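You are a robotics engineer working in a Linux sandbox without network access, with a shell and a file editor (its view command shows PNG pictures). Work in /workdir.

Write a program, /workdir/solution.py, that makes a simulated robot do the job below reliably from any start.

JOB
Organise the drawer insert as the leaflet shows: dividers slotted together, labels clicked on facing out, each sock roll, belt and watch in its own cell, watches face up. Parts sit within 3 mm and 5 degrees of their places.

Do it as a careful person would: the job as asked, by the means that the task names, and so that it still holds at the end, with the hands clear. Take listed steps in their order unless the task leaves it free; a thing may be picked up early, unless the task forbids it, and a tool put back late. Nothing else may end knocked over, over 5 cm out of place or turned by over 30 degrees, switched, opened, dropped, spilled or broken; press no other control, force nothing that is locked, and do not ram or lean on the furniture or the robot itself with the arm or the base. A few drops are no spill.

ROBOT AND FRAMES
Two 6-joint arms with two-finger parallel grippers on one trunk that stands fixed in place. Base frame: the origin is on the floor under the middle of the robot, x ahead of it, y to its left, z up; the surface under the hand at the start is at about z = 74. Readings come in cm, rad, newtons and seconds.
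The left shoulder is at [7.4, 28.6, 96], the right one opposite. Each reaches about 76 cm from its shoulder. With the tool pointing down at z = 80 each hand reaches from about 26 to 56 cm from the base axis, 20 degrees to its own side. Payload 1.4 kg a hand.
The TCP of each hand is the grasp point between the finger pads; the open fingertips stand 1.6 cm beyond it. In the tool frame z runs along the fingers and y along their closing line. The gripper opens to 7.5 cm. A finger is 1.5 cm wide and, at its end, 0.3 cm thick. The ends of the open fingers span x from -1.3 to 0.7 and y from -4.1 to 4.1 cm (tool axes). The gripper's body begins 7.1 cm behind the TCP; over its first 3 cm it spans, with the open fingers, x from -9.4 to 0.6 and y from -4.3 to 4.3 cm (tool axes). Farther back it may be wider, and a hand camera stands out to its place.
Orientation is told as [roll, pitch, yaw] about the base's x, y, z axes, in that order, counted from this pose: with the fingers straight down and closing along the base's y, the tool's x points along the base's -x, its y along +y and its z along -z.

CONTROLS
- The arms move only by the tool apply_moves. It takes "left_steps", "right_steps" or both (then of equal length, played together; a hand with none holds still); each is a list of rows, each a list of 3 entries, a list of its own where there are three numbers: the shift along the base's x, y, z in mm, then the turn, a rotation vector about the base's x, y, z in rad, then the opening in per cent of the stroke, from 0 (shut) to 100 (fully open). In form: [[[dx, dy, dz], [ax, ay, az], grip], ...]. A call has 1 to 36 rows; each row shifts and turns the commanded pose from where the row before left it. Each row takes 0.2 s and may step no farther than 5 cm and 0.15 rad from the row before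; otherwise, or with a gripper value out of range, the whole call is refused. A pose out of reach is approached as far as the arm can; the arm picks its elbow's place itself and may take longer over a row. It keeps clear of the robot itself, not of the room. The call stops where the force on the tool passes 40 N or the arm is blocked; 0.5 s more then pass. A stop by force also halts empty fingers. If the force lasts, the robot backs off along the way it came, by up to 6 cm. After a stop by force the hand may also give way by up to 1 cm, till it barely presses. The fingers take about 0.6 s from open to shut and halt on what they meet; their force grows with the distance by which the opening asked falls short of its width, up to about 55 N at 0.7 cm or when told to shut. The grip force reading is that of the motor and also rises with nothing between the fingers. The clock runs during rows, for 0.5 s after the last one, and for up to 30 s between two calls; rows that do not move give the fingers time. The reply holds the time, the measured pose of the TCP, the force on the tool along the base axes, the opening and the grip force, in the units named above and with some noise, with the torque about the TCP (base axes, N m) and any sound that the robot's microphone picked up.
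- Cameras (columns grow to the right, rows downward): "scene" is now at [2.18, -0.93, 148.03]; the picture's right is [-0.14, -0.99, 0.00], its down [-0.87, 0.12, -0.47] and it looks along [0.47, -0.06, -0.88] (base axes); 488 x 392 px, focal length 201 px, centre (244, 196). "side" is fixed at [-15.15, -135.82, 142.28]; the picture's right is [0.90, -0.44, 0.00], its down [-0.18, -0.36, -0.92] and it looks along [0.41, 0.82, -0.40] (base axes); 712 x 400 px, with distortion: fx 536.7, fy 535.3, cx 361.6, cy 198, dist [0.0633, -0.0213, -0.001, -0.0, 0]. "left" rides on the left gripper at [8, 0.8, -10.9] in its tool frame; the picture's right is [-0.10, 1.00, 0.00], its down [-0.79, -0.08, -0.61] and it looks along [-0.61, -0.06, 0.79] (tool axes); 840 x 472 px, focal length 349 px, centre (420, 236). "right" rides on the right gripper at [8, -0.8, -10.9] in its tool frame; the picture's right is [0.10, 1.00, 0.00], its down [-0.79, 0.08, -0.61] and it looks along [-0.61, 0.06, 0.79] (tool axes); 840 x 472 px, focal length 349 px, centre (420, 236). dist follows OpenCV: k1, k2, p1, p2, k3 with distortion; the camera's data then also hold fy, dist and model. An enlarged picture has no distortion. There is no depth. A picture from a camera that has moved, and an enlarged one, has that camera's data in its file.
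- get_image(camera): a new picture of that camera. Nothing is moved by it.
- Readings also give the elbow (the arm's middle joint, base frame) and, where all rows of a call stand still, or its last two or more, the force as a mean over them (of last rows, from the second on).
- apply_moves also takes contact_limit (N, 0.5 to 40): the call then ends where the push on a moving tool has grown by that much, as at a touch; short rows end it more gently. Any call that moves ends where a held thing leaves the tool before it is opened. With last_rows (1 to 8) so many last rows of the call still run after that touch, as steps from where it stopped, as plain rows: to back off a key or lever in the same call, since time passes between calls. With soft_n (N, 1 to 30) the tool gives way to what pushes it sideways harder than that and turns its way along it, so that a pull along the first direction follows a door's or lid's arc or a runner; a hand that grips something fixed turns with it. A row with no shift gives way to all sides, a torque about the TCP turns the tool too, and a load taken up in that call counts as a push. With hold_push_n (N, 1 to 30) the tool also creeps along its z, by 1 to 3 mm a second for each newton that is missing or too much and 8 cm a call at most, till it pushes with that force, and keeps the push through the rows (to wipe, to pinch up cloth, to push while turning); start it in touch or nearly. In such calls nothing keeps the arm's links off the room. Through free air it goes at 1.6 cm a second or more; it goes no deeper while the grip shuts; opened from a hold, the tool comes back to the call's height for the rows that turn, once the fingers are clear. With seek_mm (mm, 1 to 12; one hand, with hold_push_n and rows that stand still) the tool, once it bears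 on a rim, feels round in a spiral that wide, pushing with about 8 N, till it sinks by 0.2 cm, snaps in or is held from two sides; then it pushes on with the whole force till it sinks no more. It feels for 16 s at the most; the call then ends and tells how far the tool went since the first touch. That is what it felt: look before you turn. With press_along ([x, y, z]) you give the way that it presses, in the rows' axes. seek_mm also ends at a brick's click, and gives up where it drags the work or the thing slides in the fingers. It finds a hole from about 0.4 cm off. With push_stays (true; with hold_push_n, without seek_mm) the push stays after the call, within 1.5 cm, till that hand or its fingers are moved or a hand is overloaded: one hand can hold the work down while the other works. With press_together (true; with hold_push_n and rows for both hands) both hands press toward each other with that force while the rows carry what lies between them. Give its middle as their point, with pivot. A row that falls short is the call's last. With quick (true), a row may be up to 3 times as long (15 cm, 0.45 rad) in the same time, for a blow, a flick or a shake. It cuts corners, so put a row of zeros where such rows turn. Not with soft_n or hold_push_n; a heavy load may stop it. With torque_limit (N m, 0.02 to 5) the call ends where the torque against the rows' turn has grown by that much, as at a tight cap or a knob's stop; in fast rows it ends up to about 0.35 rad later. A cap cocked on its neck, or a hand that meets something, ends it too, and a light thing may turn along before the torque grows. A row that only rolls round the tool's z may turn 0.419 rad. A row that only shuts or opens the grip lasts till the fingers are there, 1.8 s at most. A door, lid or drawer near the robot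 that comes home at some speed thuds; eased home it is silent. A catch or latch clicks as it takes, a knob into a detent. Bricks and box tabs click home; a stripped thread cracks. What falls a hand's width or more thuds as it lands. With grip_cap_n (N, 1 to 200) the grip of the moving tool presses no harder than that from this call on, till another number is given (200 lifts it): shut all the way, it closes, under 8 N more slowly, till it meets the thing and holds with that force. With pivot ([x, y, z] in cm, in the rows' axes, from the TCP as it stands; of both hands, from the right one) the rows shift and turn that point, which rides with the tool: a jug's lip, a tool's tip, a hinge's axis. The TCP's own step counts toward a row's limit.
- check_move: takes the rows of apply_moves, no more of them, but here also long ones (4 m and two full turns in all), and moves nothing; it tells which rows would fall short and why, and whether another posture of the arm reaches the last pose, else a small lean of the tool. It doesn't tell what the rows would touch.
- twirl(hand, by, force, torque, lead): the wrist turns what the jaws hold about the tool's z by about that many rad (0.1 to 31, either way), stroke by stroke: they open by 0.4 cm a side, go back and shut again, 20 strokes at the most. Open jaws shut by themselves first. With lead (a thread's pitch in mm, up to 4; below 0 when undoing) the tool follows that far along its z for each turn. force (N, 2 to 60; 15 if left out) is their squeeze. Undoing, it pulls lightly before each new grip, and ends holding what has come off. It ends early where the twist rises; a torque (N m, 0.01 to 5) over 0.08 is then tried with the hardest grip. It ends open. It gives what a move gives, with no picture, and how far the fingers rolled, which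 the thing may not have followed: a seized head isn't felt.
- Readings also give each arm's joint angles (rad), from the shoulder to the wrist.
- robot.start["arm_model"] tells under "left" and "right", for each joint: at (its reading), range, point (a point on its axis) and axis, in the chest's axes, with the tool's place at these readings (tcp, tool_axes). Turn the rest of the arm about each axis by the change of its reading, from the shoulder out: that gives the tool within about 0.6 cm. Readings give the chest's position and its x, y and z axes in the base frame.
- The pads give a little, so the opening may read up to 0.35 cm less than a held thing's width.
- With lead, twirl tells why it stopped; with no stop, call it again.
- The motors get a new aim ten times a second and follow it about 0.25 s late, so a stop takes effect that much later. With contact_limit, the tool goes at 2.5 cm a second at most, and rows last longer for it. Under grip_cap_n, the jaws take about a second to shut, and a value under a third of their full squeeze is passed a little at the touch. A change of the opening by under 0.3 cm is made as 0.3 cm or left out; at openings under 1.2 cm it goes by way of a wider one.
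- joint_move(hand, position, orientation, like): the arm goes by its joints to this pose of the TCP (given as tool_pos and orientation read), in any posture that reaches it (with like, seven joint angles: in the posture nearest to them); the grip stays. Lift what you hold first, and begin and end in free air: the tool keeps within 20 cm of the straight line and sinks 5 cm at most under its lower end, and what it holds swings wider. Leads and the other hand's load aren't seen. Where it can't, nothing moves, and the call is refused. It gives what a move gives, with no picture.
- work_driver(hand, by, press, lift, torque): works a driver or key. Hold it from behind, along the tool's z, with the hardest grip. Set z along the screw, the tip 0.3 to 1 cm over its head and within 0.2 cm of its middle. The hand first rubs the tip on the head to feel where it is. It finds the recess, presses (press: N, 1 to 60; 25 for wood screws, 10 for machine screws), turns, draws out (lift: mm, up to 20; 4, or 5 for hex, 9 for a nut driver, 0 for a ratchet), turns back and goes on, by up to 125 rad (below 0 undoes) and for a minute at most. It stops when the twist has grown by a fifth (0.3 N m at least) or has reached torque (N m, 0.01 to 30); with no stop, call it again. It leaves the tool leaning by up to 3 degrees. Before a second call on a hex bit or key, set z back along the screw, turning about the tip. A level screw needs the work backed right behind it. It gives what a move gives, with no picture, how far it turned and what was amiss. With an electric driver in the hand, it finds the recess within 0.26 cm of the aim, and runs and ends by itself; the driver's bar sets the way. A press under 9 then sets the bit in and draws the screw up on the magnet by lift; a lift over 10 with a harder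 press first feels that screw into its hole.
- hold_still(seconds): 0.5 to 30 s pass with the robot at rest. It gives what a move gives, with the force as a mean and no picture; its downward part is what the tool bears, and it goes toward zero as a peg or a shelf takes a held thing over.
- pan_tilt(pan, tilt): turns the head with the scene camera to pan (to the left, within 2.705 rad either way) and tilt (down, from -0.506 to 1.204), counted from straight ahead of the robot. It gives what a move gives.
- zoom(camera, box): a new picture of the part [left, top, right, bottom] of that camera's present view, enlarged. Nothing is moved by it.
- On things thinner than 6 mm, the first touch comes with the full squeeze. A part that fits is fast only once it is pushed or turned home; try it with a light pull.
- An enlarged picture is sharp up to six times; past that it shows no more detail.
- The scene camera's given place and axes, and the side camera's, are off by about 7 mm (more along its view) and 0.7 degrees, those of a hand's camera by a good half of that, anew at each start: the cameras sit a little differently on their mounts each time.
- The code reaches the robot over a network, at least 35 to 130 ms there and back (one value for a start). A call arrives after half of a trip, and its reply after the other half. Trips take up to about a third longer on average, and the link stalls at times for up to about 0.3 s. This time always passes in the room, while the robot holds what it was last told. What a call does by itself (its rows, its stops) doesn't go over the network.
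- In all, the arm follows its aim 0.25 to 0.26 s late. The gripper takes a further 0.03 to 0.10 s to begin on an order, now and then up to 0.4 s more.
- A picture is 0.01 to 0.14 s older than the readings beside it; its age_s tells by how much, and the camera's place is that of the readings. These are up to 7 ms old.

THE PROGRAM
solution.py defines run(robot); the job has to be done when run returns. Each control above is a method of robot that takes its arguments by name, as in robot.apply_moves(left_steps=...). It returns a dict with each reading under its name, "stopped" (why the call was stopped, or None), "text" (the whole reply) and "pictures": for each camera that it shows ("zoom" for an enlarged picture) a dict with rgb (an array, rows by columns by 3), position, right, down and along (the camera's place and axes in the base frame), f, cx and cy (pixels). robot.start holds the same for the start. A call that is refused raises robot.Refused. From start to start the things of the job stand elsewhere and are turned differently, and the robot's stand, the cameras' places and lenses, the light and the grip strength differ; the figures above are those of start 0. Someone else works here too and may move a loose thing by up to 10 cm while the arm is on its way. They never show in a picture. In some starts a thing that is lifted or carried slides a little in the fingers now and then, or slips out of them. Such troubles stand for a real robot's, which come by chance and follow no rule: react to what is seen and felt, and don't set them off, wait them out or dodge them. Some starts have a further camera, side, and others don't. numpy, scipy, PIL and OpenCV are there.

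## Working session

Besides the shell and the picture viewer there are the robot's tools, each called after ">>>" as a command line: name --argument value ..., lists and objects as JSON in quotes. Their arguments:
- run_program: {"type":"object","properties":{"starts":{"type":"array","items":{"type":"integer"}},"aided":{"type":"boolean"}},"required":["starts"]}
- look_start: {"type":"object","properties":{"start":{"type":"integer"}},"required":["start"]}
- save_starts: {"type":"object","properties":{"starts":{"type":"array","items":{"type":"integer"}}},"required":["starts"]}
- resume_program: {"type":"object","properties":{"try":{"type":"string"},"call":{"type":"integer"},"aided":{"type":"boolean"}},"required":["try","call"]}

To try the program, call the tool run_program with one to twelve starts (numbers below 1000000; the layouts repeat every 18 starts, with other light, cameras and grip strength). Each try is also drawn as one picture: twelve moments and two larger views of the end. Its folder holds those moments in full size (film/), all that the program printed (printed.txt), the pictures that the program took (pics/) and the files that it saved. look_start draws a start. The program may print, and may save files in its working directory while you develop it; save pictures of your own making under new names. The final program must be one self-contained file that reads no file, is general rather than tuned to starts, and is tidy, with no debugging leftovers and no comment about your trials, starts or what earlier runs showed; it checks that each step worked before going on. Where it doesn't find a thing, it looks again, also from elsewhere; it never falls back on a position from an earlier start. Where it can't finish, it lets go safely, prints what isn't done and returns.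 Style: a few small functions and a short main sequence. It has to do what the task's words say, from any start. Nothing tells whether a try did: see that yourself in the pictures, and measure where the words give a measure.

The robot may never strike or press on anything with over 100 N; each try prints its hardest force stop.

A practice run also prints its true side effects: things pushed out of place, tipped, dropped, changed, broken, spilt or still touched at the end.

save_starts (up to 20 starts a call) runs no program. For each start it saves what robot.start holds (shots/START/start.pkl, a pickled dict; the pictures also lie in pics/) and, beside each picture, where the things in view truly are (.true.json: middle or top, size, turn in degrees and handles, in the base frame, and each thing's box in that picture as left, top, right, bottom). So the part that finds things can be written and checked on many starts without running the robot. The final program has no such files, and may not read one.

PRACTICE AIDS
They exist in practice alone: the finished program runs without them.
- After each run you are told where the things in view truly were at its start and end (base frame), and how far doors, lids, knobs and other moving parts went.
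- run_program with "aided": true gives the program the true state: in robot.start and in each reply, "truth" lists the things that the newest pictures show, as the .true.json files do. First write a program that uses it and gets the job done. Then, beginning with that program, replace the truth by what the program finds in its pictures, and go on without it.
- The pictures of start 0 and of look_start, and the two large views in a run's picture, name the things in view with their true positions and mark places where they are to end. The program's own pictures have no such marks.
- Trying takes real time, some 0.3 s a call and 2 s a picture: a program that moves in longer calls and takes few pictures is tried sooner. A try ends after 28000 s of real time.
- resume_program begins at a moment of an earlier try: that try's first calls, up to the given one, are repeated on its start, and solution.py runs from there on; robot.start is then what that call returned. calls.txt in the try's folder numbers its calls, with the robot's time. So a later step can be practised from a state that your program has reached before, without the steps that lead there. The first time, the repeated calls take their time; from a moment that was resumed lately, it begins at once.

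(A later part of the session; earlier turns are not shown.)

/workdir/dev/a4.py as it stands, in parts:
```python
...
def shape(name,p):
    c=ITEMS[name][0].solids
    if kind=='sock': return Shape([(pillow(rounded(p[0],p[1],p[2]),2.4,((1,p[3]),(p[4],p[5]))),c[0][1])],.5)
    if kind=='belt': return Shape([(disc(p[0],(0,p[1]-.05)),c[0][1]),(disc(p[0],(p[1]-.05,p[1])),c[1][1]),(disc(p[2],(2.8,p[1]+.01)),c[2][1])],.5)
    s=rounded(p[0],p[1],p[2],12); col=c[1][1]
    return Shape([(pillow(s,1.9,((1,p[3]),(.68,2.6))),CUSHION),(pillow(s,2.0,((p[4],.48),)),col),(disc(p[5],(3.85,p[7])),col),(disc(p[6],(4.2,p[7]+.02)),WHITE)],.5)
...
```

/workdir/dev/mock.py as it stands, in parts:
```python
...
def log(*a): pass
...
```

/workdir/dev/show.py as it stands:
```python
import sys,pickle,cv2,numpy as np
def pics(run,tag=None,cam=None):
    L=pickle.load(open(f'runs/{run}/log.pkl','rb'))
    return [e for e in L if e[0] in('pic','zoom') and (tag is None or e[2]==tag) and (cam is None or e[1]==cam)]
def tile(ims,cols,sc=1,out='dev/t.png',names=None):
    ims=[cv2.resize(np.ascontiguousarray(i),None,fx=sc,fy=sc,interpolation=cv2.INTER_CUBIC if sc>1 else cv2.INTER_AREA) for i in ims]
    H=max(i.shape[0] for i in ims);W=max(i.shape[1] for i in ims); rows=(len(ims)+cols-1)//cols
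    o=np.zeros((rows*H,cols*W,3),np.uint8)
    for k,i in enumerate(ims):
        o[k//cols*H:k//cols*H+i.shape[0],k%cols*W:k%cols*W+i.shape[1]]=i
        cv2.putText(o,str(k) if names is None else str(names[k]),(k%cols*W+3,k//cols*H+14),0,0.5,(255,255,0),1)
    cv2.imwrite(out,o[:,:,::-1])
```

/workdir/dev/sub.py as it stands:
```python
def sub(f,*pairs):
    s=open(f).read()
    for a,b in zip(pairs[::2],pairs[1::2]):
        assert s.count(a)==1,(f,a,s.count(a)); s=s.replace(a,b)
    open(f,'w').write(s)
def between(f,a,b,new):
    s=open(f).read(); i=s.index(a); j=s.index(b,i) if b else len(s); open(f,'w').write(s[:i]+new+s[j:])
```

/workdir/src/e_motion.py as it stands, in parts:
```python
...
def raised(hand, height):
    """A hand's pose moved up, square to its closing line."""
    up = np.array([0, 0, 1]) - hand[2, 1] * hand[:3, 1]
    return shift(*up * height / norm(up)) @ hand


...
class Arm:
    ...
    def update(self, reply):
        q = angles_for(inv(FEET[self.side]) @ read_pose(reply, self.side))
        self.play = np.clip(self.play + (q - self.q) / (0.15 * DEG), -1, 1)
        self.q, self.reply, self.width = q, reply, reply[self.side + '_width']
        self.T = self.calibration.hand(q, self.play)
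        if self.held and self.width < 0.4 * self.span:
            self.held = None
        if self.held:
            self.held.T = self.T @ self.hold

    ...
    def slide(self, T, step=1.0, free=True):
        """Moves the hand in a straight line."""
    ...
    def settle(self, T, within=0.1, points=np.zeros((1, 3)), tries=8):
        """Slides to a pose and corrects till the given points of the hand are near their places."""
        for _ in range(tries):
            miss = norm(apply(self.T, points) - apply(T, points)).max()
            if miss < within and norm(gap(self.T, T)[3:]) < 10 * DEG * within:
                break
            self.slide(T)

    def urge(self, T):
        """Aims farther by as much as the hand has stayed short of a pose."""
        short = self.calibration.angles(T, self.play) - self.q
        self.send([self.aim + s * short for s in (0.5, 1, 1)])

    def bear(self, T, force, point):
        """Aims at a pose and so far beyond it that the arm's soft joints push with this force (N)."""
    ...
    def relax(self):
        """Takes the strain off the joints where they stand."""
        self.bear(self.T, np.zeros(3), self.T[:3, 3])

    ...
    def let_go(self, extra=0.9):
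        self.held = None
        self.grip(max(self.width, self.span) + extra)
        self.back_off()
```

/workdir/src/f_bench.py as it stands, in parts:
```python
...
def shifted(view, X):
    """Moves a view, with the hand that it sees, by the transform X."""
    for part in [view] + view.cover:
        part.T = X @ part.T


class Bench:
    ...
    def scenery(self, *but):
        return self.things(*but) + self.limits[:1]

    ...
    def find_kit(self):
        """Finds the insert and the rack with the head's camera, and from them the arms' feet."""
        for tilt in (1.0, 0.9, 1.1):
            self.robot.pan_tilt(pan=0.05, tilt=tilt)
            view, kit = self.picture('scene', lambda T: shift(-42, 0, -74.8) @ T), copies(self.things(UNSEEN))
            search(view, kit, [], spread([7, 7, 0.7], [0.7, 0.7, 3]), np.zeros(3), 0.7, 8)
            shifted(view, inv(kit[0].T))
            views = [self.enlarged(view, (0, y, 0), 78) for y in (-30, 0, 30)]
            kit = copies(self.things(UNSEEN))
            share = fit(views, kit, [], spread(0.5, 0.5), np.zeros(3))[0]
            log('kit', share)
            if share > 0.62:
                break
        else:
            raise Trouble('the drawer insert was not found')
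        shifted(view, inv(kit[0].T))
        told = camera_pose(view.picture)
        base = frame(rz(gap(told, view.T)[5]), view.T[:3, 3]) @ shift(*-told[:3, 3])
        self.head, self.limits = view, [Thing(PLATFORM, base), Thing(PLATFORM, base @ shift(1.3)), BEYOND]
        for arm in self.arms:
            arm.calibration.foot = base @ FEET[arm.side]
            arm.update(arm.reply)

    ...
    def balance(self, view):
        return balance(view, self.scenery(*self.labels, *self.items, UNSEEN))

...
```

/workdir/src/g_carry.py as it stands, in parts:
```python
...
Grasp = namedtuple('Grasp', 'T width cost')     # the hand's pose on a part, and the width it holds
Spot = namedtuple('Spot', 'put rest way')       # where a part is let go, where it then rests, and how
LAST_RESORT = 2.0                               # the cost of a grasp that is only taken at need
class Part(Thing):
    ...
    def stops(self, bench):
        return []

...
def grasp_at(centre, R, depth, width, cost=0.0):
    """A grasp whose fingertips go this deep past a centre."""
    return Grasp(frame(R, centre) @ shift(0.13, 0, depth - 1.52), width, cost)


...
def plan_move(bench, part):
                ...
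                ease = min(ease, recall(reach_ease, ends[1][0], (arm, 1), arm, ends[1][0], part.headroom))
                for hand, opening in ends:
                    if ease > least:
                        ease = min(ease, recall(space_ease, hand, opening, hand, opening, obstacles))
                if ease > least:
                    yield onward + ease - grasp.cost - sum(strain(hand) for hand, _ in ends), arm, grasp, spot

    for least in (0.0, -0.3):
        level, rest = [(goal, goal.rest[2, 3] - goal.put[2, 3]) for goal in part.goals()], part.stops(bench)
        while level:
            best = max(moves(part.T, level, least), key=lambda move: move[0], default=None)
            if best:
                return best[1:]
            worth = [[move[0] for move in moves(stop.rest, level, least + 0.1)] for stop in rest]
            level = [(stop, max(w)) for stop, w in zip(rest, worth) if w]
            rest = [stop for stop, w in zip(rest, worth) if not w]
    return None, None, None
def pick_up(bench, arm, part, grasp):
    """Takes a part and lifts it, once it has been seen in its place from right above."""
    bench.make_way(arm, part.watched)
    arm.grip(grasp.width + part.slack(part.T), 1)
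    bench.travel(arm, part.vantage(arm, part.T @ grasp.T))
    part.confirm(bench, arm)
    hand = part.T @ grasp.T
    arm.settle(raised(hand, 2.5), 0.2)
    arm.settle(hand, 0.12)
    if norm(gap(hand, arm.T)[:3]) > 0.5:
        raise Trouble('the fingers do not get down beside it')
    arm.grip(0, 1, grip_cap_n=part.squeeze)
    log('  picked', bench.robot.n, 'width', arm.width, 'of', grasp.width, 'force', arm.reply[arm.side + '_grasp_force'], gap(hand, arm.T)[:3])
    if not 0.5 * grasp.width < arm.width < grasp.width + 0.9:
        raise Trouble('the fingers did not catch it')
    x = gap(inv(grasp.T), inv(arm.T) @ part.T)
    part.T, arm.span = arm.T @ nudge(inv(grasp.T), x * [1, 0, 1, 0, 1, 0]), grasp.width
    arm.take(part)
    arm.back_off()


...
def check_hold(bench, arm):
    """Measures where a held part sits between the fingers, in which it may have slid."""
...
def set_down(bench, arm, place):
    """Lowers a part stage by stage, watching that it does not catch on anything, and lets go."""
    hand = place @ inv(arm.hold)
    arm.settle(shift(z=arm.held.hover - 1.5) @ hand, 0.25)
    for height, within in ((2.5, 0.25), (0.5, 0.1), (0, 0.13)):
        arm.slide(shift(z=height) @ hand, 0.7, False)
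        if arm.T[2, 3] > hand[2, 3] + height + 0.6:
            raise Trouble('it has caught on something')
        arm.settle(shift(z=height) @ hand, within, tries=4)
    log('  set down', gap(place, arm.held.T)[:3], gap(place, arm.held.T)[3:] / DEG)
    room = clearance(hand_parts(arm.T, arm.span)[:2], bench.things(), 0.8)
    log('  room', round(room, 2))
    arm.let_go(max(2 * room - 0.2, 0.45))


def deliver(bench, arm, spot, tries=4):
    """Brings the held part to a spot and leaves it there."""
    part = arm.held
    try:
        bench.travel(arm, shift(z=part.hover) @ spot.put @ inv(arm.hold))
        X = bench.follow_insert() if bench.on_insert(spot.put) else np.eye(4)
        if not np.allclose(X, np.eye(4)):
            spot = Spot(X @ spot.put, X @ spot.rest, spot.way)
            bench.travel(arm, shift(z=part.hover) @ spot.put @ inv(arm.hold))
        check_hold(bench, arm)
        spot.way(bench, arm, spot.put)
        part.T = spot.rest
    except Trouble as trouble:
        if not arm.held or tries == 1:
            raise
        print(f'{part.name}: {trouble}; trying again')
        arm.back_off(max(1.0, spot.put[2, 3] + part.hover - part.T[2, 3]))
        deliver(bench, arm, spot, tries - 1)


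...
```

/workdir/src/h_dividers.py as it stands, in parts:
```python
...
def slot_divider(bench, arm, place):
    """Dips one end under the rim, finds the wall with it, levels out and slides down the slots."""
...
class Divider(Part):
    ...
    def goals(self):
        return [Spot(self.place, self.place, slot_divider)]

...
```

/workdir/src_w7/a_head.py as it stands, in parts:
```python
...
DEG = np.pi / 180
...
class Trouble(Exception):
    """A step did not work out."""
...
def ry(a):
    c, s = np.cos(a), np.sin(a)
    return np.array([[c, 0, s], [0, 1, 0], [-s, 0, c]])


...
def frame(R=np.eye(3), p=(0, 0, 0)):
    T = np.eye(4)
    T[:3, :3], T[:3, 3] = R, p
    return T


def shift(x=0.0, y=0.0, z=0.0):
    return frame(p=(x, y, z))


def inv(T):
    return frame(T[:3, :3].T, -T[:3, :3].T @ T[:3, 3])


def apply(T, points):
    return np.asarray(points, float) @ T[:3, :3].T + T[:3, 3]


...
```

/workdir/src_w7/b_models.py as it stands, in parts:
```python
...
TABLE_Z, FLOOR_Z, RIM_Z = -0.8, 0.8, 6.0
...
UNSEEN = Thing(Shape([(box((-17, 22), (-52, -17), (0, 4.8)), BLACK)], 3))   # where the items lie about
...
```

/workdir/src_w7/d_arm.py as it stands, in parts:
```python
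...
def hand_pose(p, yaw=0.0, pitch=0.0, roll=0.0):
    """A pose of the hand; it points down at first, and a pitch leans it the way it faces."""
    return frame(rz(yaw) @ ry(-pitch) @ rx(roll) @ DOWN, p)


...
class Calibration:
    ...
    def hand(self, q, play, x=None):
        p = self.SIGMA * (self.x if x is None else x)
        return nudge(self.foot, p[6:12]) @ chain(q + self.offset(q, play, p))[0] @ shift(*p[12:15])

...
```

```bash
cd /workdir; cat src/h_dividers.py src/i_labels.py src/j_items.py src/z_main.py; cat dev/trace.py dev/x10.py dev/x6.py dev/build.sh
```

```text
# ---------------------------------------------------------------- dividers

def slot_divider(bench, arm, place):
    """Dips one end under the rim, finds the wall with it, levels out and slides down the slots."""
    half = arm.held.shape.high[0, 0]
    ends = apply(arm.hold, [(-half, 0, -2), (half, 0, -2)])

    def pose(along, height, tilt=0.0, aside=0.0):
        corner = shift(half + along, aside, height - FLOOR_Z - 2) @ frame(ry(tilt))
        return place @ corner @ shift(-half, 0, 2) @ inv(arm.hold)

    def work_to(goal):
        """Goes by short steps, since it wedges unless it is kept level; tells how far short it ends."""
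        least, stalls = np.inf, 0
        while True:
            misses = apply(arm.T, ends)[:, 2] - goal
            lag = max(misses, key=abs)
            least, stalls = (abs(lag), 0) if abs(lag) < least - 0.2 else (least, stalls + 1)
            if stalls: log('   stall', stalls, apply(inv(place) @ arm.T, ends).ravel() + [half, 0, 2.8, -half, 0, 2.8])
            if abs(lag) < 0.35 or stalls == 7:
                return abs(lag)
            step = 1.0 if np.ptp(misses) < 0.3 else 0.3
            T = pose(0, goal + lag - np.clip(lag, -step, step), 0, (0, 0, 0.2, -0.2, 0.4, -0.4, 0)[stalls])
            arm.slide(T, 0.4, False)
            for _ in range((stalls + 3) // 4):
                arm.urge(T)

    tilt = 0.75 / half
    arm.settle(pose(-0.7, 7, tilt), 0.25, ends)
    arm.settle(pose(-0.7, 5.3, tilt), 0.2, ends)
    arm.slide(pose(0.4, 5.4, tilt), 0.4, False)
    arm.slide(pose(0.4, 5.4), 0.4, False)
    arm.settle(pose(0, 5.3), 0.13, ends)
    if work_to(FLOOR_Z) > 0.8:
        log('  jam')
        work_to(RIM_Z)
        raise Trouble('it does not go down its slots')
    arm.bear(pose(0, FLOOR_Z), (0, 0, -8), arm.T[:3, 3])
    arm.relax()
    log('  slotted', apply(inv(place) @ arm.T, ends).ravel() + [half, 0, 2.8, -half, 0, 2.8])
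    arm.let_go()


class Divider(Part):
    loose, hover, headroom = (0.12, 0.55), 7.0, 10.0

    def slack(self, T):
        return 2.0

    def grasps(self):
        return [grasp_at((x, 0, 0.7), hand_pose(0, 0, lean * DEG)[:3, :3], 0.5, 0.4,
                         0.1 * abs(x) + 0.01 * abs(lean - 11))
                for lean in (0, 10, 17, 24, 30, 36)
                for x in ((-1.8, 1.8, -5.5, -9.3) if self.shape is LONG else (0, -1.5, -6.5))]

    def goals(self):
        return [Spot(self.place, self.place, slot_divider)]

    def measure(self, bench, views, slide):
        axes = self.T[:3, :3]
        return measure(self, views, bench.scenery(self), spread([0.1, 0.05, 0.1], [0.1, 0.4, 0.15], axes),
                       spread([slide, 0.02, 0.6], [0.1, 2, 0.1], axes), self.T[:3, 3])

    def locate(self, bench):
        views = bench.from_above(self.middle())
        bench.follow_insert()
        views += bench.inspect(self.middle(), 2, 14)
        if self.measure(bench, views, 3) < 0.45:
            raise Trouble('it was not found')
        self.done = self.seated()

    def confirm(self, bench, arm):
        if self.measure(bench, [bench.look(arm)] + bench.watch(self.middle(), self.breadth), 1) < 0.4:
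            raise Trouble('it is not where it was')

    def seated(self):
        return abs(apply(self.T, self.shape.corners) - apply(self.place, self.shape.corners)).max() < 0.3

    def review(self, bench, arm):
        share = self.measure(bench, [bench.look(arm)] + bench.watch(self.middle(), self.breadth), 0.02)
        self.done = share > 0.4 and self.seated()
        if not self.done:
            raise Trouble('it is not seated')
        self.T = self.place


def make_dividers():
    places = [frame(rz(-90 * DEG), (x, 0, FLOOR_Z + 2)) for x in LONG_X]
    places += [shift(0, y, FLOOR_Z + 2) for y in SHORT_Y]
    names = 'back long', 'front long', 'right short', 'middle short', 'left short'
    return [Divider(name + ' divider', LONG if 'long' in name else SHORT, place, shift(2, y, 2))
            for name, place, y in zip(names, places, RACK_Y)]
# ---------------------------------------------------------------- labels

def straddle(arm, place):
    """Lowers a label's long leg beside the wall, leans it on the wall and slides the label down."""
    tips = apply(arm.hold, box((-0.7,), (-2.2, 2.2), (-2,)))
    for x, z in ((-0.35, 2.3), (-0.35, 0.7)):
        arm.settle(place @ shift(x, 0, z) @ inv(arm.hold), 0.13, tips)
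    for x, z in ((0.2, 0.7), (0.1, 0)):
        arm.slide(place @ shift(x, 0, z) @ inv(arm.hold), 0.3, False)
    log('  straddle', gap(place, arm.held.T)[:3], gap(place, arm.held.T)[3:] / DEG)
    if arm.held.T[2, 3] > place[2, 3] + 0.3:
        arm.slide(place @ shift(0.1, 0, -0.15) @ inv(arm.hold), 0.3, False)
    if arm.held.T[2, 3] > place[2, 3] + 0.3:
        raise Trouble('it does not go over the wall')


def hang_label(bench, arm, place):
    straddle(arm, place)
    arm.let_go()


def click_label(bench, arm, place):
    """Presses a label onto the wall, harder and harder, till it is heard to snap home."""
    label, arm.heard = arm.held, ''
    straddle(arm, shift(z=0.7) @ place)
    for force in (5, 11, 17, 23, 29):
        arm.bear(place @ inv(arm.hold), (0, 0, -force), place[:3, 3])
        log('  press', force, gap(place, arm.held.T)[:3], gap(place, arm.held.T)[3:] / DEG, arm.reply[arm.side + '_wrist_force'], arm.heard)
        label.done = 'snap' in arm.heard or 'click' in arm.heard
        if label.done:
            break
    arm.relax()
    if not label.done:
        raise Trouble('it does not click on')
    arm.let_go()


class Label(Part):
    def grasps(self):
        """From all round it: by its ends, by its legs, and from its web to its short leg."""
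        grasps = []
        for angle, flip in itertools.product(np.arange(48) * 7.5 * DEG, (0, np.pi)):
            R = ry(angle) @ rz(flip)
            grasps.append(grasp_at((0, 0, 0.2 if R[2, 2] < 0.2 else -0.4), R, 0.4, 4.4))
            for y in (0, -1.1, 1.1):
                if abs(R[2, 2]) > 0.7:
                    grasps.append(grasp_at((0, y, -0.3), rz(90 * DEG) @ R, 0.4, 1.68, 0.3 * abs(y)))
                if R[2, 2] < -0.7:
                    grasps.append(grasp_at((0.4, y, -0.3), ry(90 * DEG) @ rz(90 * DEG) @ R, 0.6, 1.6,
                                           0.7 + 0.3 * abs(y)))
        return grasps

    def goals(self):
        return [Spot(self.place, self.place, click_label)]

    def stops(self, bench):
        """It can hang on the insert's left wall, or be laid or tipped over on the empty rack."""
        stops = [Spot(shift(z=0.7) @ T, T, hang_label)
                 for T in (bench.insert.T @ frame(rz(90 * DEG), (x, 15.5, RIM_Z)) for x in (-8.3, 0, 8.3))]
        others = bench.things(self, *bench.kit)
        middle = max([(2, 28, 1), (2, 23, 1), (2, 33, 1)],
                     key=lambda p: min(t.distance([p], 5)[0] for t in others))
        for yaw, (turn, tilt) in itertools.product(np.arange(8) * 45, ((90, 0), (90, 25), (180, 0), (180, 30))):
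            poses = [frame(rz(yaw * DEG) @ ry(-angle * DEG), middle) for angle in (turn + tilt, turn)]
            put, rest = [shift(z=-apply(T, self.shape.corners)[:, 2].min()) @ T for T in poses]
            stops.append(Spot(shift(z=0.05) @ put, rest, set_down))
        return stops

    def leads(self, bench):
        """Places where it may be: where it was, then where its colour shows in ever more views."""
        if self.T is not None:
            yield self.middle()
        surveys = [lambda: bench.from_above((2, 36, 1), (0, 0, 3))]
        places = [(-11, 38, 1), (2, 40, 1), (15, 39, 1), (0, 26, 1), (-6, 0, 3), (8, 0, 3), (-15, 12, 1), (-15, -12, 1)]
        if self.T is not None:
            places.sort(key=lambda p: norm(p - self.middle()))
        tried = []
        for survey in surveys + [functools.partial(bench.inspect, p, 1, 14) for p in places]:
            blobs = [blob for view in survey() for blob in label_blobs(view, self.name)]
            log('  leads', self.name, [(round(b[0]), b[1][:2].round()) for b in blobs])
            for _, point, _ in sorted(blobs, key=lambda blob: -blob[0])[:2]:
                if -19 < point[0] < 25 and -16 < point[1] < 56 and all(norm(point - p) > 2 for p in tried):
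                    tried.append(point)
                    yield point

    def locate(self, bench):
        for point in self.leads(bench):
            for count in (3, 6):
                views = bench.inspect(point, count)
                T, share, lead = fit_label(views, self.name, point, bench.scenery(self), self.T)
                if T is None or share > 0.5 and lead > 0.08:
                    break
            for v in views: keep(None, self.name, v, [Thing(self.shape, T, self.name)] if share else [])
            log('  located', self.name, round(share, 2), round(lead, 2), share and (T[:3, 3], T[:3, 0], T[:3, 2]))
            if share > 0.45:
                self.T = T
                return
        raise Trouble('it was not found')

    def confirm(self, bench, arm):
        trial, view = Thing(self.shape, self.T, self.name), bench.look(arm)
        share = fit([view], [trial], bench.scenery(self), spread(0.08, 1.5))[0]
        log('  confirm', round(share, 2), gap(self.T, trial.T)[:3], gap(self.T, trial.T)[3:] / DEG); keep(None, 'confirm', view, [trial])
        if share < 0.36:
            raise Trouble('it is not where it was')
        self.T = trial.T

    def review(self, bench, arm):
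        self.known = self.done


def make_labels():
    return [Label(name, shape, shift(-12.5, y, RIM_Z)) for name, (shape, y) in LABELS.items()]
# ---------------------------------------------------------------- socks, belts and watches

class Item(Part):
    squeeze, loose, hover, headroom, watched = 20, (0.2, 0.3), 6.7, 9.0, False
    retouches = 2
    ROUND, ACROSS, ENDS = np.arange(0, 360, 15), (90, 270), (0, 180)
    # for each kind: the yaws of a hold, its width, and its heights with their costs
    HOLDS = {'sock': [(ACROSS, 4.9, {2.7: 0, 3.3: 0.4}), (ENDS, 5.6, {2.9: 0.1, 3.6: 0.4, 4.1: 0.8})],
             'belt': [(ROUND, 5.7, {2.1: 0, 2.6: 0.4})],
             'watch': [(ACROSS, 4.45, {2.2: 0, 2.8: 0.4}), (ENDS, 5.25, {2.3: 0.2, 2.9: 0.6}),
                       (ROUND, 3.6, {4.6: LAST_RESORT})]}

    def slack(self, T):
        return 0.6 if T[2, 3] > FLOOR_Z / 2 else 1.2

    def vantage(self, arm, hand):
        pose = raised(hand, 3.5) @ shift(z=-4)
        return pose if arm.room(pose) > 0.06 else raised(hand, 6)

    def turns(self):
        """The yaws in which it looks the same."""
        return np.array(self.ROUND if 'belt' in self.name else self.ENDS) * DEG

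    def grasps(self):
        return [grasp_at((0, 0, height), hand_pose(0, yaw * DEG, lean * DEG)[:3, :3], 0.7, width, cost)
                for yaws, width, heights in self.HOLDS[self.name.split()[1]]
                for height, cost in heights.items() for yaw in yaws
                for lean in (-25, -12, 0, 10, 20, 28, 35, 41, 46)]

    def spots(self, place, turns, drops):
        return [Spot(shift(z=drop) @ place @ frame(rz(yaw)), place @ frame(rz(yaw)), set_down)
                for yaw in turns for drop in drops]

    def goals(self):
        return self.spots(self.place, self.turns(), (0.15, 0.6, 1.1))

    def stops(self, bench):
        """It can wait in an empty cell near the middle, or on a free part of the mat."""
        turns, others = np.arange(4) * 90 * DEG, bench.things(self, *bench.kit)
        cells = [item.place for item in bench.items if item is not self and not item.done
                 and abs(item.place[1, 3]) < 5 and item.place[0, 3] < 5]
        spots = np.insert(mesh(np.arange(-10, 13, 2), np.arange(-38, -21, 2)), 2, 2, axis=1)
        spots = spots[np.min([t.distance(spots, 5) for t in others], 0) > 4.2]
        mat = [shift(*min(spots[:, :2], key=lambda p: norm(p - best)))
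               for best in ((-10, -24), (-4, -24), (2, -32)) if len(spots)]
        return [spot for place in cells + mat for spot in self.spots(place, turns, (0.15,))]

    def measure(self, bench, views, reach):
        """Fits its edges near where it is thought to be; tells whether they and its colours are there."""
        rocking = len(set(ground(apply(self.T, 0.6 * self.shape.corners)))) > 1
        yaw, (rise, tilt) = 0 if 'belt' in self.name else 5, (0.3, 7) if rocking else (0.03, 0.5)
        trial, others = Thing(self.shape, self.T, self.name), bench.scenery(self)
        share = measure(trial, views, others, spread([0.2, 0.2, rise], [tilt, tilt, yaw]),
                        spread([reach, reach, 0], [0, 0, 3 * yaw]), self.middle())
        log('   item', self.name, 'share %.2f colour %.1f' % (share, off_colour(views, trial, others)), 'at', trial.T[:3, 3], round(np.arctan2(trial.T[1, 0], trial.T[0, 0]) / DEG, 1))
        if share < 0.25 or off_colour(views, trial, others) > 5.5 or norm(trial.middle() - self.middle()) > 2.5:
            return False
        self.T = trial.T
        return True

    def locate(self, bench):
        survey_items(bench)
        if not self.known:
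            raise Trouble('it was not found')

    def confirm(self, bench, arm):
        if not self.measure(bench, [bench.balance(bench.look(arm))], 0.7):
            raise Trouble('it is not where it was')

    def misfit(self):
        """How far (cm, degrees) it is from its place."""
        x = min((gap(self.T, self.place @ frame(rz(yaw))) for yaw in self.turns()), key=lambda x: abs(x[5]))
        return norm(x[:3]), norm(x[3:5] if 'belt' in self.name else x[3:]) / DEG

    def judge(self):
        """It is done when it sits well in its place, or at least in its cell after some retouches."""
        off, turned = self.misfit()
        self.done = off < 0.27 and turned < 4.5 or self.retouches < 0 and off < 1.4
        log('  judged', self.name, round(off, 2), round(turned, 1), self.done)

    def review(self, bench, arm):
        if not self.measure(bench, [bench.balance(bench.look(arm))], 0.3):
            raise Trouble('it is not where it was put')
        self.retouches -= self.misfit()[0] < 1.4
        self.judge()


def survey_items(bench):
    """Checks the waiting items from the head, and looks for lost ones from there and from the hands."""
    views = bench.from_above((2, -35, 2), (0, 0, 2))
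    bench.follow_insert()
    lost = [item for item in bench.items if not (item.done or item.known and item.measure(bench, views, 0.3))]
    for item in [item for item in lost if item.T is not None]:
        views += bench.inspect(item.middle(), 1, 14)
        item.known = item.measure(bench, views[:2] + views[-1:], 0.3)
        if item.known:
            lost.remove(item)
            item.judge()
    if not lost:
        return
    for point in (-8, -26, 3), (-8, -44, 3), (5, -44, 3), (15, -44, 3), (15, -24, 3), (5, -26, 3):
        views += bench.inspect(point, 1, 14)
    for v in views: keep(None, 'items', v)
    xy = mesh(np.arange(-17, 23, 1.25), np.arange(-55, 13, 1.25))
    xy = xy[(xy[:, 1] < -18) | (xy[:, 0] > 15) & (xy[:, 1] < -10)]
    xy = np.vstack([xy] + [item.place[:2, 3] for item in bench.items if not bench.unseen])
    for item in bench.items:
        if item not in lost:
            xy = xy[norm(xy - item.T[:2, 3]) > 4]
    found, bench.unseen = find_items(views, [item.name for item in lost], xy), []
    for item in lost:
        item.T, score = found.get(item.name, (None, -9))
        log('  found', item.name, round(score, 1))
    for item in lost:
        item.known = item.T is not None and item.measure(bench, views, 0.3)
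        if item.known:
            item.judge()


def make_items():
    return [Item(name, shape, shift(*cell, FLOOR_Z)) for name, (shape, cell) in ITEMS.items()]
# ---------------------------------------------------------------- the job

def prepare(bench):
    for arm in bench.arms:
        bench.park(arm)
    bench.find_kit()
    bench.calibrate(bench.right)
    bench.park(bench.right)
    bench.calibrate(bench.left)


def do_step(bench, parts):
    """One step of the leaflet; a part that gives trouble is tried again after the others."""
    for attempt in range(2):
        for part in parts:
            if not part.done:
                part.known = part.known and not attempt
                bring(bench, part)
                checkpoint(bench, part.name.replace(' ', '_'))
    return all(part.done for part in parts)


def organise(bench):
    prepare(bench)
    if not (do_step(bench, bench.dividers[:2]) and do_step(bench, bench.dividers[2:])):
        raise Trouble('without all dividers there are no cells to fill')
    bench.insert.shape = SHADED_INSERT
    for parts in bench.labels, bench.items[:6], bench.items[6:]:
        do_step(bench, parts)


def run(robot):
    bench = Bench(robot, make_dividers(), make_labels(), make_items())
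    try:
        organise(bench)
    except (Trouble, robot.Refused) as trouble:
        print(f'Stopping: {trouble}')
    for arm in bench.arms:
        with contextlib.suppress(Trouble, robot.Refused):
            bench.park(arm)
    missing = [part.name for part in bench.parts if not part.done]
    print('Not done: ' + ', '.join(missing) if missing else 'The drawer insert is organised.')


# ---- dev only
import pickle, time, traceback, io
np.set_printoptions(precision=2, suppress=True, linewidth=170)
LOGF = open('log.txt', 'w')
_print = print
def log(*a): _print(*a, file=LOGF, flush=True)
def print(*a):
    log('PRINT', SPY[0].n, *a)
    if a[0].startswith(('Not done', 'The drawer', 'Stopping')): _print(*a)
LIMIT = 2700
class TimeUp(BaseException): pass
def describe(T):
    R = T[:3, :3]; return '[yaw %.0f lean %.0f]' % (np.arctan2(-R[0, 1], R[1, 1]) / DEG, np.sign(-R[2, 0]) * np.arccos(min(1, -R[2, 2])) / DEG)
SPY = []
class Spy:
    def __init__(s, robot): s._r, s.start, s.Refused, s.n, s.calls = robot, robot.start, robot.Refused, 0, []; SPY.append(s)
    def __getattr__(s, name):
        f = getattr(s._r, name)
        def g(**kw):
            r = f(**kw); s.n += 1
            extra = [str(v)[:200] for k, v in r.items() if ('reach' in k or k in ('stopped', 'heard')) and v]
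            if extra: log('#', s.n, name, extra)
            s.calls.append((s.n, name, kw, {k: v for k, v in r.items() if k != 'pictures'}))
            if r.get('time', 0) > LIMIT: raise TimeUp
            return r
        return g
VIEWS = []
def keep(b, tag, view, things=None):
    if not hasattr(view, 'jpg'): view.jpg = cv2.imencode('.jpg', view.image.clip(0, 255).astype(np.uint8), [1, 85])[1]
    VIEWS.append((SPY[0].n, tag, view.T.copy(), view.f, view.centre, view.jpg, [(t.name, t.T.copy()) for t in (things or [])],
                  [(t.T.copy(), [c for c, _ in t.shape.solids]) for t in view.cover]))
_look = Bench.look
def look(s, arm, *a, **k):
    T = arm.T; t = time.process_time(); v = _look(s, arm, *a, **k)
    log('look', s.robot.n, arm.side, 'share %.2f' % v.share, 'at', arm.T[:3, 3], 'moved', gap(T, arm.T)[:3], gap(T, arm.T)[3:] / DEG, 't %.1f' % (time.process_time() - t))
    keep(s, 'look', v, s.things(*s.kit, UNSEEN)); return v
Bench.look = look
class _P(pickle.Pickler):
    def persistent_id(s, o):
        if isinstance(o, Spy): return ('R',)
        if isinstance(o, type) and globals().get(o.__name__) is o: return ('G', o.__name__)
        if isinstance(o, (Shape, Thing)):
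            for k, v in globals().items():
                if v is o and k.isupper(): return ('G', k)
                if isinstance(v, dict) and k.isupper():
                    for kk, vv in v.items():
                        if vv[0] is o: return ('D', k, kk)
        if isinstance(o, np.ndarray) and o.size > 100000: return ('N',)
def checkpoint(b, name):
    for a in b.arms: a.reply = {k: v for k, v in a.reply.items() if k != 'pictures'}
    f = io.BytesIO(); _P(f).dump(b)
    open('ck_%d_%s.pkl' % (b.robot.n, name), 'wb').write(f.getvalue()); log('checkpoint', name, b.robot.n); dump(b.robot)
def restore(robot, path):
    class U(pickle.Unpickler):
        def persistent_load(s, p): return robot if p[0] == 'R' else None if p[0] == 'N' else globals()[p[1]] if p[0] == 'G' else globals()[p[1]][p[2]][0]
    robot.n = int(path.split('/')[-1].split('_')[1])
    return U(open(path, 'rb')).load()
def dump(spy): pickle.dump(spy.calls, open('calls.pkl', 'wb')); pickle.dump(VIEWS, open('views.pkl', 'wb'))
def traced(body):
    def run(robot):
        spy = Spy(robot)
        try: body(spy)
        except TimeUp: _print('dev time limit'); log('TIME UP')
        except Exception: _print(traceback.format_exc()[-1000:]); log(traceback.format_exc())
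        dump(spy)
    return run
def organise(bench):
    prepare(bench)
    if not (do_step(bench, bench.dividers[:2]) and do_step(bench, bench.dividers[2:])):
        raise Trouble('without all dividers there are no cells to fill')
    bench.insert.shape = SHADED_INSERT
    for parts in bench.items[:6], bench.items[6:]:
        do_step(bench, parts)
def let_go(self, extra=0.9):
    item = isinstance(self.held, Item)
    if item: self.robot.get_image(camera=self.side); log('  PRE', self.robot.n, self.held.name, self.held.T[:3, 3], self.held.middle())
    self.held = None
    self.grip(max(self.width, self.span) + extra)
    if item: self.robot.get_image(camera=self.side)
    self.back_off()
Arm.let_go = let_go
LIMIT = 2000
run = traced(run)
run = traced(run)
#!/bin/bash
# usage: dev/build.sh experiment.py
cd /workdir
( for f in src/[a-z]_*.py; do cat $f; echo; echo; done; [ -n "$1" ] && cat dev/trace.py "$@" ) > solution.py
python -c "import ast;ast.parse(open('solution.py').read())"
```

```bash
cd /workdir; ls; ls runs 2>/dev/null | tail -30; cat dev/sub.py dev/lib.py; grep -h "left the tool" */*027*/log.txt 2>/dev/null | cut -c1-250 | head -20
```

```text
dev
pics
runs
shots
solution.py
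src
src_w6
src_w7
start0
023_start21
023_start22
023_start25
023_start29
023_start33
026_start36
026_start37
026_start38
026_start39
026_start40
026_start41
026_start42
026_start43
026_start44
026_start45
026_start48
026_start53
027_start36
027_start37
027_start38
027_start39
027_start41
027_start43
027_start44
027_start45
027_start47
027_start48
027_start51
027_start53
028_start51
def sub(f,*pairs):
    s=open(f).read()
    for a,b in zip(pairs[::2],pairs[1::2]):
        assert s.count(a)==1,(f,a,s.count(a)); s=s.replace(a,b)
    open(f,'w').write(s)
def between(f,a,b,new):
    s=open(f).read(); i=s.index(a); j=s.index(b,i) if b else len(s); open(f,'w').write(s[:i]+new+s[j:])
import sys,pickle,glob,json,time,os
os.chdir('/workdir'); sys.path.insert(0,'/workdir/dev')
for _f in sorted(glob.glob('/workdir/src/[a-y]_*.py')): exec(compile(open(_f).read(),_f,'exec'))
from show import pics,tile
from scipy.optimize import least_squares
np.set_printoptions(precision=2,suppress=True,linewidth=170)
def load_pic(path):
    p=json.load(open(path+'.json')); p['rgb']=cv2.imread(path+'.png')[:,:,::-1].copy(); return p
def overlay(view,movers,others=[],sc=1,col=(255,0,0),im=None,gamma=0.75):
    if im is None: im=cv2.resize((255*(view.image/255)**gamma).astype(np.uint8),None,fx=sc,fy=sc,interpolation=cv2.INTER_CUBIC)
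    P=expected_edges(view,movers,others,3000)[0]
    for u in (view.pixel(P)+0.5)*sc-0.5: cv2.circle(im,tuple(int(x) for x in np.round(u*16)),11,col,-1,cv2.LINE_AA,4)
    return im
def render(view,things,k=2):
    W,H=view.size//k; uv=np.stack(np.meshgrid(np.arange(W),np.arange(H)),-1).reshape(-1,2)*float(k)
    return (np.exp(cast(view,things,uv)[1])-12).clip(0,255).reshape(H,W,3).astype(np.uint8)
def views(run,want=lambda n,tag:True):
    out=[]
    for n,tag,T,f,c,jpg,things,*cov in pickle.load(open(glob.glob(f'runs/{run}*')[0]+'/views.pkl','rb')):
        if not want(n,tag): continue
        v=View(dict(f=f,cx=c[0]+.5,cy=c[1]+.5,rgb=np.zeros((4,4,3))),T); v.image=cv2.imdecode(jpg,1).astype(np.float32); v.size=np.array(v.image.shape[1::-1]); v.burnt=(v.image[...,:2].min(-1)>232).astype(np.float32); v.n,v.tag,v.things=n,tag,things; v.cover=[Thing(cshape(sol),U) for U,sol in cov[0]] if cov else []; out.append(v)
    return out
KIT=Shape(insert_solids()+rack_solids())
def rack(): return [Thing(KIT)]+[Thing(LONG if y<26 else SHORT,shift(2,y,2)) for y in RACK_Y]
def found(v,movers,others=[],sc=1):
    im=cv2.resize((255*(v.image/255)**0.8).astype(np.uint8),None,fx=sc,fy=sc,interpolation=cv2.INTER_CUBIC)
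    P,N,C=expected_edges(v,movers,others,2000)
    if len(P)>1:
        e,cl=measure_edges(v,P,N,C,2); ok=cl*(abs(((e-v.pixel(P))*N).sum(1))<1.2)
        for u,o in zip((v.pixel(P)+.5)*sc-.5,ok): cv2.circle(im,tuple(int(x) for x in np.round(u*16)),18,(int(255*(1-o)),int(200*o),0),-1,cv2.LINE_AA,4)
    return im

_CS={}
def cshape(sol):
    k=np.vstack(sol).tobytes()
    if k not in _CS: _CS[k]=Shape([(c,BLACK) for c in sol],50)
    return _CS[k]
def shape_of(n): return LABELS[n][0] if n in LABELS else ITEMS[n][0] if n in ITEMS else LONG if 'long' in n else SHORT
def things_of(v): return [Thing(shape_of(n),T,n) for n,T in v.things]
def log(*a): pass
def keep(*a): pass
# 384 apply_moves ['stopped in row 6 (right hand): the held thing left the tool; the commanded pose is now the measured one']
PRINT 384 pink sock: the right arm stopped: stopped in row 6 (right hand): the held thing left the tool; the commanded pose is now the measured one
TROUBLE 384 pink sock the right arm stopped: stopped in row 6 (right hand): the held thing left the tool; the commanded pose is now the measured one
# 766 apply_moves ['stopped in row 12 (right hand): the held thing left the tool; the commanded pose is now the measured one']
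PRINT 766 blue watch: the right arm stopped: stopped in row 12 (right hand): the held thing left the tool; the commanded pose is now the measured one; trying again
# 826 apply_moves ['stopped in row 8 (right hand): the held thing left the tool; the commanded pose is now the measured one']
PRINT 826 blue watch: the right arm stopped: stopped in row 8 (right hand): the held thing left the tool; the commanded pose is now the measured one
TROUBLE 826 blue watch the right arm stopped: stopped in row 8 (right hand): the held thing left the tool; the commanded pose is now the measured one
# 861 apply_moves ['stopped in row 7 (right hand): the held thing left the tool; the commanded pose is now the measured one']
PRINT 861 red watch: the right arm stopped: stopped in row 7 (right hand): the held thing left the tool; the commanded pose is now the measured one
TROUBLE 861 red watch the right arm stopped: stopped in row 7 (right hand): the held thing left the tool; the commanded pose is now the measured one
# 60 apply_moves ['stopped in row 9 (left hand): the held thing left the tool; the commanded pose is now the measured one']
PRINT 60 back long divider: the left arm stopped: stopped in row 9 (left hand): the held thing left the tool; the commanded pose is now the measured one
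TROUBLE 60 back long divider the left arm stopped: stopped in row 9 (left hand): the held thing left the tool; the commanded pose is now the measured one
# 125 apply_moves ['stopped in row 7 (left hand): the held thing left the tool; the commanded pose is now the measured one']
PRINT 125 front long divider: the left arm stopped: stopped in row 7 (left hand): the held thing left the tool; the commanded pose is now the measured one
TROUBLE 125 front long divider the left arm stopped: stopped in row 7 (left hand): the held thing left the tool; the commanded pose is now the measured one
```

```bash
cd /workdir; cp -r src src_w8; cat > /tmp/e1.py <<'EOF'
exec(open('dev/sub.py').read())
sub('src/f_bench.py',
"""            shifted(view, inv(kit[0].T))
            calibration.learn""","""            shifted(view, self.insert.T @ inv(kit[0].T))
            calibration.learn""",
"""        return balance(view, self.scenery(*self.labels, *self.items, UNSEEN))""",
"""        return balance(view, self.scenery(UNSEEN, *[part for part in self.parts if not part.known]))""")
sub('src/e_motion.py',
"""        if self.held and self.width < 0.4 * self.span:
""","""        if self.width < 0.4 * self.span or 'left the tool' in str(reply.get('stopped')):
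""",
"""    def urge(self, T):""",
"""    def descend(self, T, within):
        \"\"\"Settles at a pose a little lower down, unless the hand catches on something.\"\"\"
        self.slide(T, 0.7, False)
        if self.T[2, 3] > T[2, 3] + 0.6:
            raise Trouble('the hand has caught on something')
        self.settle(T, within, tries=5)

    def urge(self, T):""")
sub('src/g_carry.py',
"""Spot = namedtuple('Spot', 'put rest way')       # where a part is let go, where it then rests, and how""",
"""Spot = namedtuple('Spot', 'put rest way cost', defaults=[0.0])   # where a part is let go and rests, and how""",
"""        level, rest = [(goal, goal.rest[2, 3] - goal.put[2, 3]) for goal in part.goals()], part.stops(bench)""",
"""        level, rest = [(goal, -goal.cost) for goal in part.goals(bench)], part.stops(bench)""",
"""    arm.settle(hand, 0.12)
""","""    arm.descend(raised(hand, 1.1), 0.2)
    arm.descend(hand, 0.12)
""",
"""        arm.slide(shift(z=height) @ hand, 0.7, False)
        if arm.T[2, 3] > hand[2, 3] + height + 0.6:
            raise Trouble('it has caught on something')
        arm.settle(shift(z=height) @ hand, within, tries=4)
""","""        arm.descend(shift(z=height) @ hand, within)
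""",
"""            spot = Spot(X @ spot.put, X @ spot.rest, spot.way)""","""            spot = spot._replace(put=X @ spot.put, rest=X @ spot.rest)""")
between('src/h_dividers.py','def slot_divider','class Divider','''def slot_divider(bench, arm, place):
    """Dips one end under the rim, finds the wall with it, levels out and slides down the slots."""
    half = arm.held.shape.high[0, 0]

    def ends():
        return apply(arm.hold, [(-half, 0, -2), (half, 0, -2)])

    def pose(along, height, tilt=0.0, aside=0.0):
        corner = shift(half + along, aside, height - FLOOR_Z - 2) @ frame(ry(tilt))
        return place @ corner @ shift(-half, 0, 2) @ inv(arm.hold)

    def work_to(goal):
        """Goes by short steps, since it wedges unless it is kept level; tells how far short it ends."""
        least, stalls = np.inf, 0
        while True:
            left = abs(apply(arm.T, ends())[:, 2].mean() - goal)
            least, stalls = (left, 0) if left < least - 0.15 else (least, stalls + 1)
            if stalls % 2:
                check_hold(bench, arm)
            heights = apply(arm.T, ends())[:, 2]
            lag = max(heights - goal, key=abs)
            if stalls: log('   stall', stalls, apply(inv(place) @ arm.T, ends()).ravel() + [half, 0, 2.8, -half, 0, 2.8])
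            if abs(lag) < 0.35 or stalls == 7:
                return abs(lag)
            step = 1.0 if np.ptp(heights) < 0.3 else 0.3
            T = pose(0, goal + lag - np.clip(lag, -step, step), 0, (0, 0, 0.2, -0.2, 0.4, -0.4, 0)[stalls])
            arm.slide(T, 0.4, False)
            if lag < 0 or heights.max() < 4.1 or stalls > 4:
                for _ in range((stalls + 3) // 4):
                    arm.urge(T)

    tilt = 0.75 / half
    arm.settle(pose(-0.7, 7, tilt), 0.25, ends())
    arm.settle(pose(-0.7, 5.3, tilt), 0.2, ends())
    arm.slide(pose(0.4, 5.4, tilt), 0.4, False)
    arm.slide(pose(0.4, 5.4), 0.4, False)
    arm.settle(pose(0, 5.3), 0.13, ends())
    if work_to(FLOOR_Z) > 0.8:
        log('  jam')
        work_to(RIM_Z)
        raise Trouble('it does not go down its slots')
    arm.bear(pose(0, FLOOR_Z), (0, 0, -8), arm.T[:3, 3])
    arm.relax()
    log('  slotted', apply(inv(place) @ arm.T, ends()).ravel() + [half, 0, 2.8, -half, 0, 2.8])
    arm.let_go()


''')
sub('src/h_dividers.py',
"""        return [grasp_at((x, 0, 0.7), hand_pose(0, 0, lean * DEG)[:3, :3], 0.5, 0.4,
                         0.1 * abs(x) + 0.01 * abs(lean - 11))
                for lean in (0, 10, 17, 24, 30, 36)
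""","""        return [grasp_at((x, 0, z), hand_pose(0, 0, lean * DEG)[:3, :3], 0.5, 0.4,
                         0.1 * abs(x) + 0.01 * abs(lean - 11) + 0.3 * z)
                for lean in (0, 10, 17, 24, 30, 36) for z in (-0.3, 0.7)
""","def goals(self):","def goals(self, bench):")
sub('src/i_labels.py',"def goals(self):","def goals(self, bench):")
EOF
python /tmp/e1.py; cat dev/mock.py dev/m10.py; grep -n "stall\|slotted\|jam" runs/027_start3[68]/log.txt | head -40
```

```text
exec(open('/workdir/dev/lib.py').read())
def log(*a): pass
def keep(*a): pass
LAY={0:(35.5,-4),1:(45.9,-4),2:(40.5,1),3:(40.5,6),4:(40.5,6),5:(45.5,11),6:(39.9,1.9),7:(45.5,-4),8:(35.5,6),9:(40.5,6),10:(40.5,1),11:(45.5,6),12:(50.4,-3.5),13:(45.5,11),14:(45.5,6),15:(50.5,6),16:(40.5,11),17:(45.5,-4)}
def mock(lay,seated=True):
    class R: start=pickle.load(open('shots/0/start.pkl','rb'))
    b=Bench(R,make_dividers(),make_labels(),make_items()); base=inv(shift(*LAY[lay],74.8)); b.limits=[Thing(PLATFORM,base),Thing(PLATFORM,base@shift(1.3)),BEYOND]
    for a in b.arms: a.calibration.foot=base@FEET[a.side]; a.update(a.reply)
    if seated:
        for d in b.dividers: d.T=d.place
    return b
def desc(T):
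    R=T[:3,:3]; return 'yaw %.0f lean %.0f'%(np.arctan2(-R[0,1],R[1,1])/DEG,np.sign(-R[2,0])*np.arccos(min(1,-R[2,2]))/DEG)
def chain_plan(b,P):
    out=[]; t=time.time()
    for _ in range(6):
        arm,g,spot=plan_move(b,P)
        if not arm: out.append('FAIL'); break
        out.append('%s w%.1f c%.1f [%s e%.1f/%.1f] -> %s(%.0f,%.0f)[%s e%.1f/%.1f]'%(arm.side[0],g.width,g.cost,desc(P.T@g.T),reach_ease(arm,P.T@g.T,6),space_ease(P.T@g.T,g.width+P.slack(P.T),b.things(P)),spot.way.__name__[:4],*spot.put[:2,3],desc(spot.put@g.T),reach_ease(arm,spot.put@g.T,P.headroom),space_ease(spot.put@g.T,g.width+.4,b.things(P)))); P.T=spot.rest
        if norm(gap(P.T,P.place)[:3])<0.1: P.done=True; break
    return '%.0fs '%(time.time()-t)+' | '.join(out)
__name__='x'; exec(open('/workdir/dev/s4.py').read()); exec(open('/workdir/dev/mock.py').read())
for lay in map(int,sys.argv[1:]):
    b=mock(lay,True); print('LAYOUT',lay)
    for l in b.labels: l.T=l.place
    b.unseen=[]
    for it,t in zip(b.items,true_items(lay)): it.T=t.T
    for grp in (b.items[:6],b.items[6:10]):
      for it in grp+grp:
        if not it.done: print(' ',it.name,it.T[:2,3].round(),chain_plan(b,it),flush=True)
runs/027_start36/log.txt:30:  slotted [-0.01 -0.01  0.96 -0.01 -0.    0.96]
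runs/027_start36/log.txt:41:  slotted [0.01 0.04 0.88 0.01 0.07 0.89]
runs/027_start36/log.txt:52:   stall 1 [ 0.06 -0.09  1.15  0.06 -0.06  1.17]
runs/027_start36/log.txt:53:  slotted [ 0.03 -0.14  0.92  0.03 -0.13  0.91]
runs/027_start36/log.txt:64:  slotted [0.02 0.01 0.86 0.02 0.02 0.86]
runs/027_start36/log.txt:75:  slotted [-0.01  0.01  0.87 -0.01  0.03  0.85]
runs/027_start38/log.txt:30:  slotted [ 0.   -0.02  0.93  0.   -0.05  0.92]
runs/027_start38/log.txt:41:  slotted [ 0.09  0.01  0.75  0.09 -0.08  0.88]
runs/027_start38/log.txt:52:  slotted [-0.03  0.01  0.78 -0.03  0.02  0.8 ]
runs/027_start38/log.txt:63:  slotted [-0.01  0.06  0.84 -0.01  0.04  0.85]
runs/027_start38/log.txt:74:  slotted [-0.03 -0.02  0.87 -0.03 -0.03  0.82]
```

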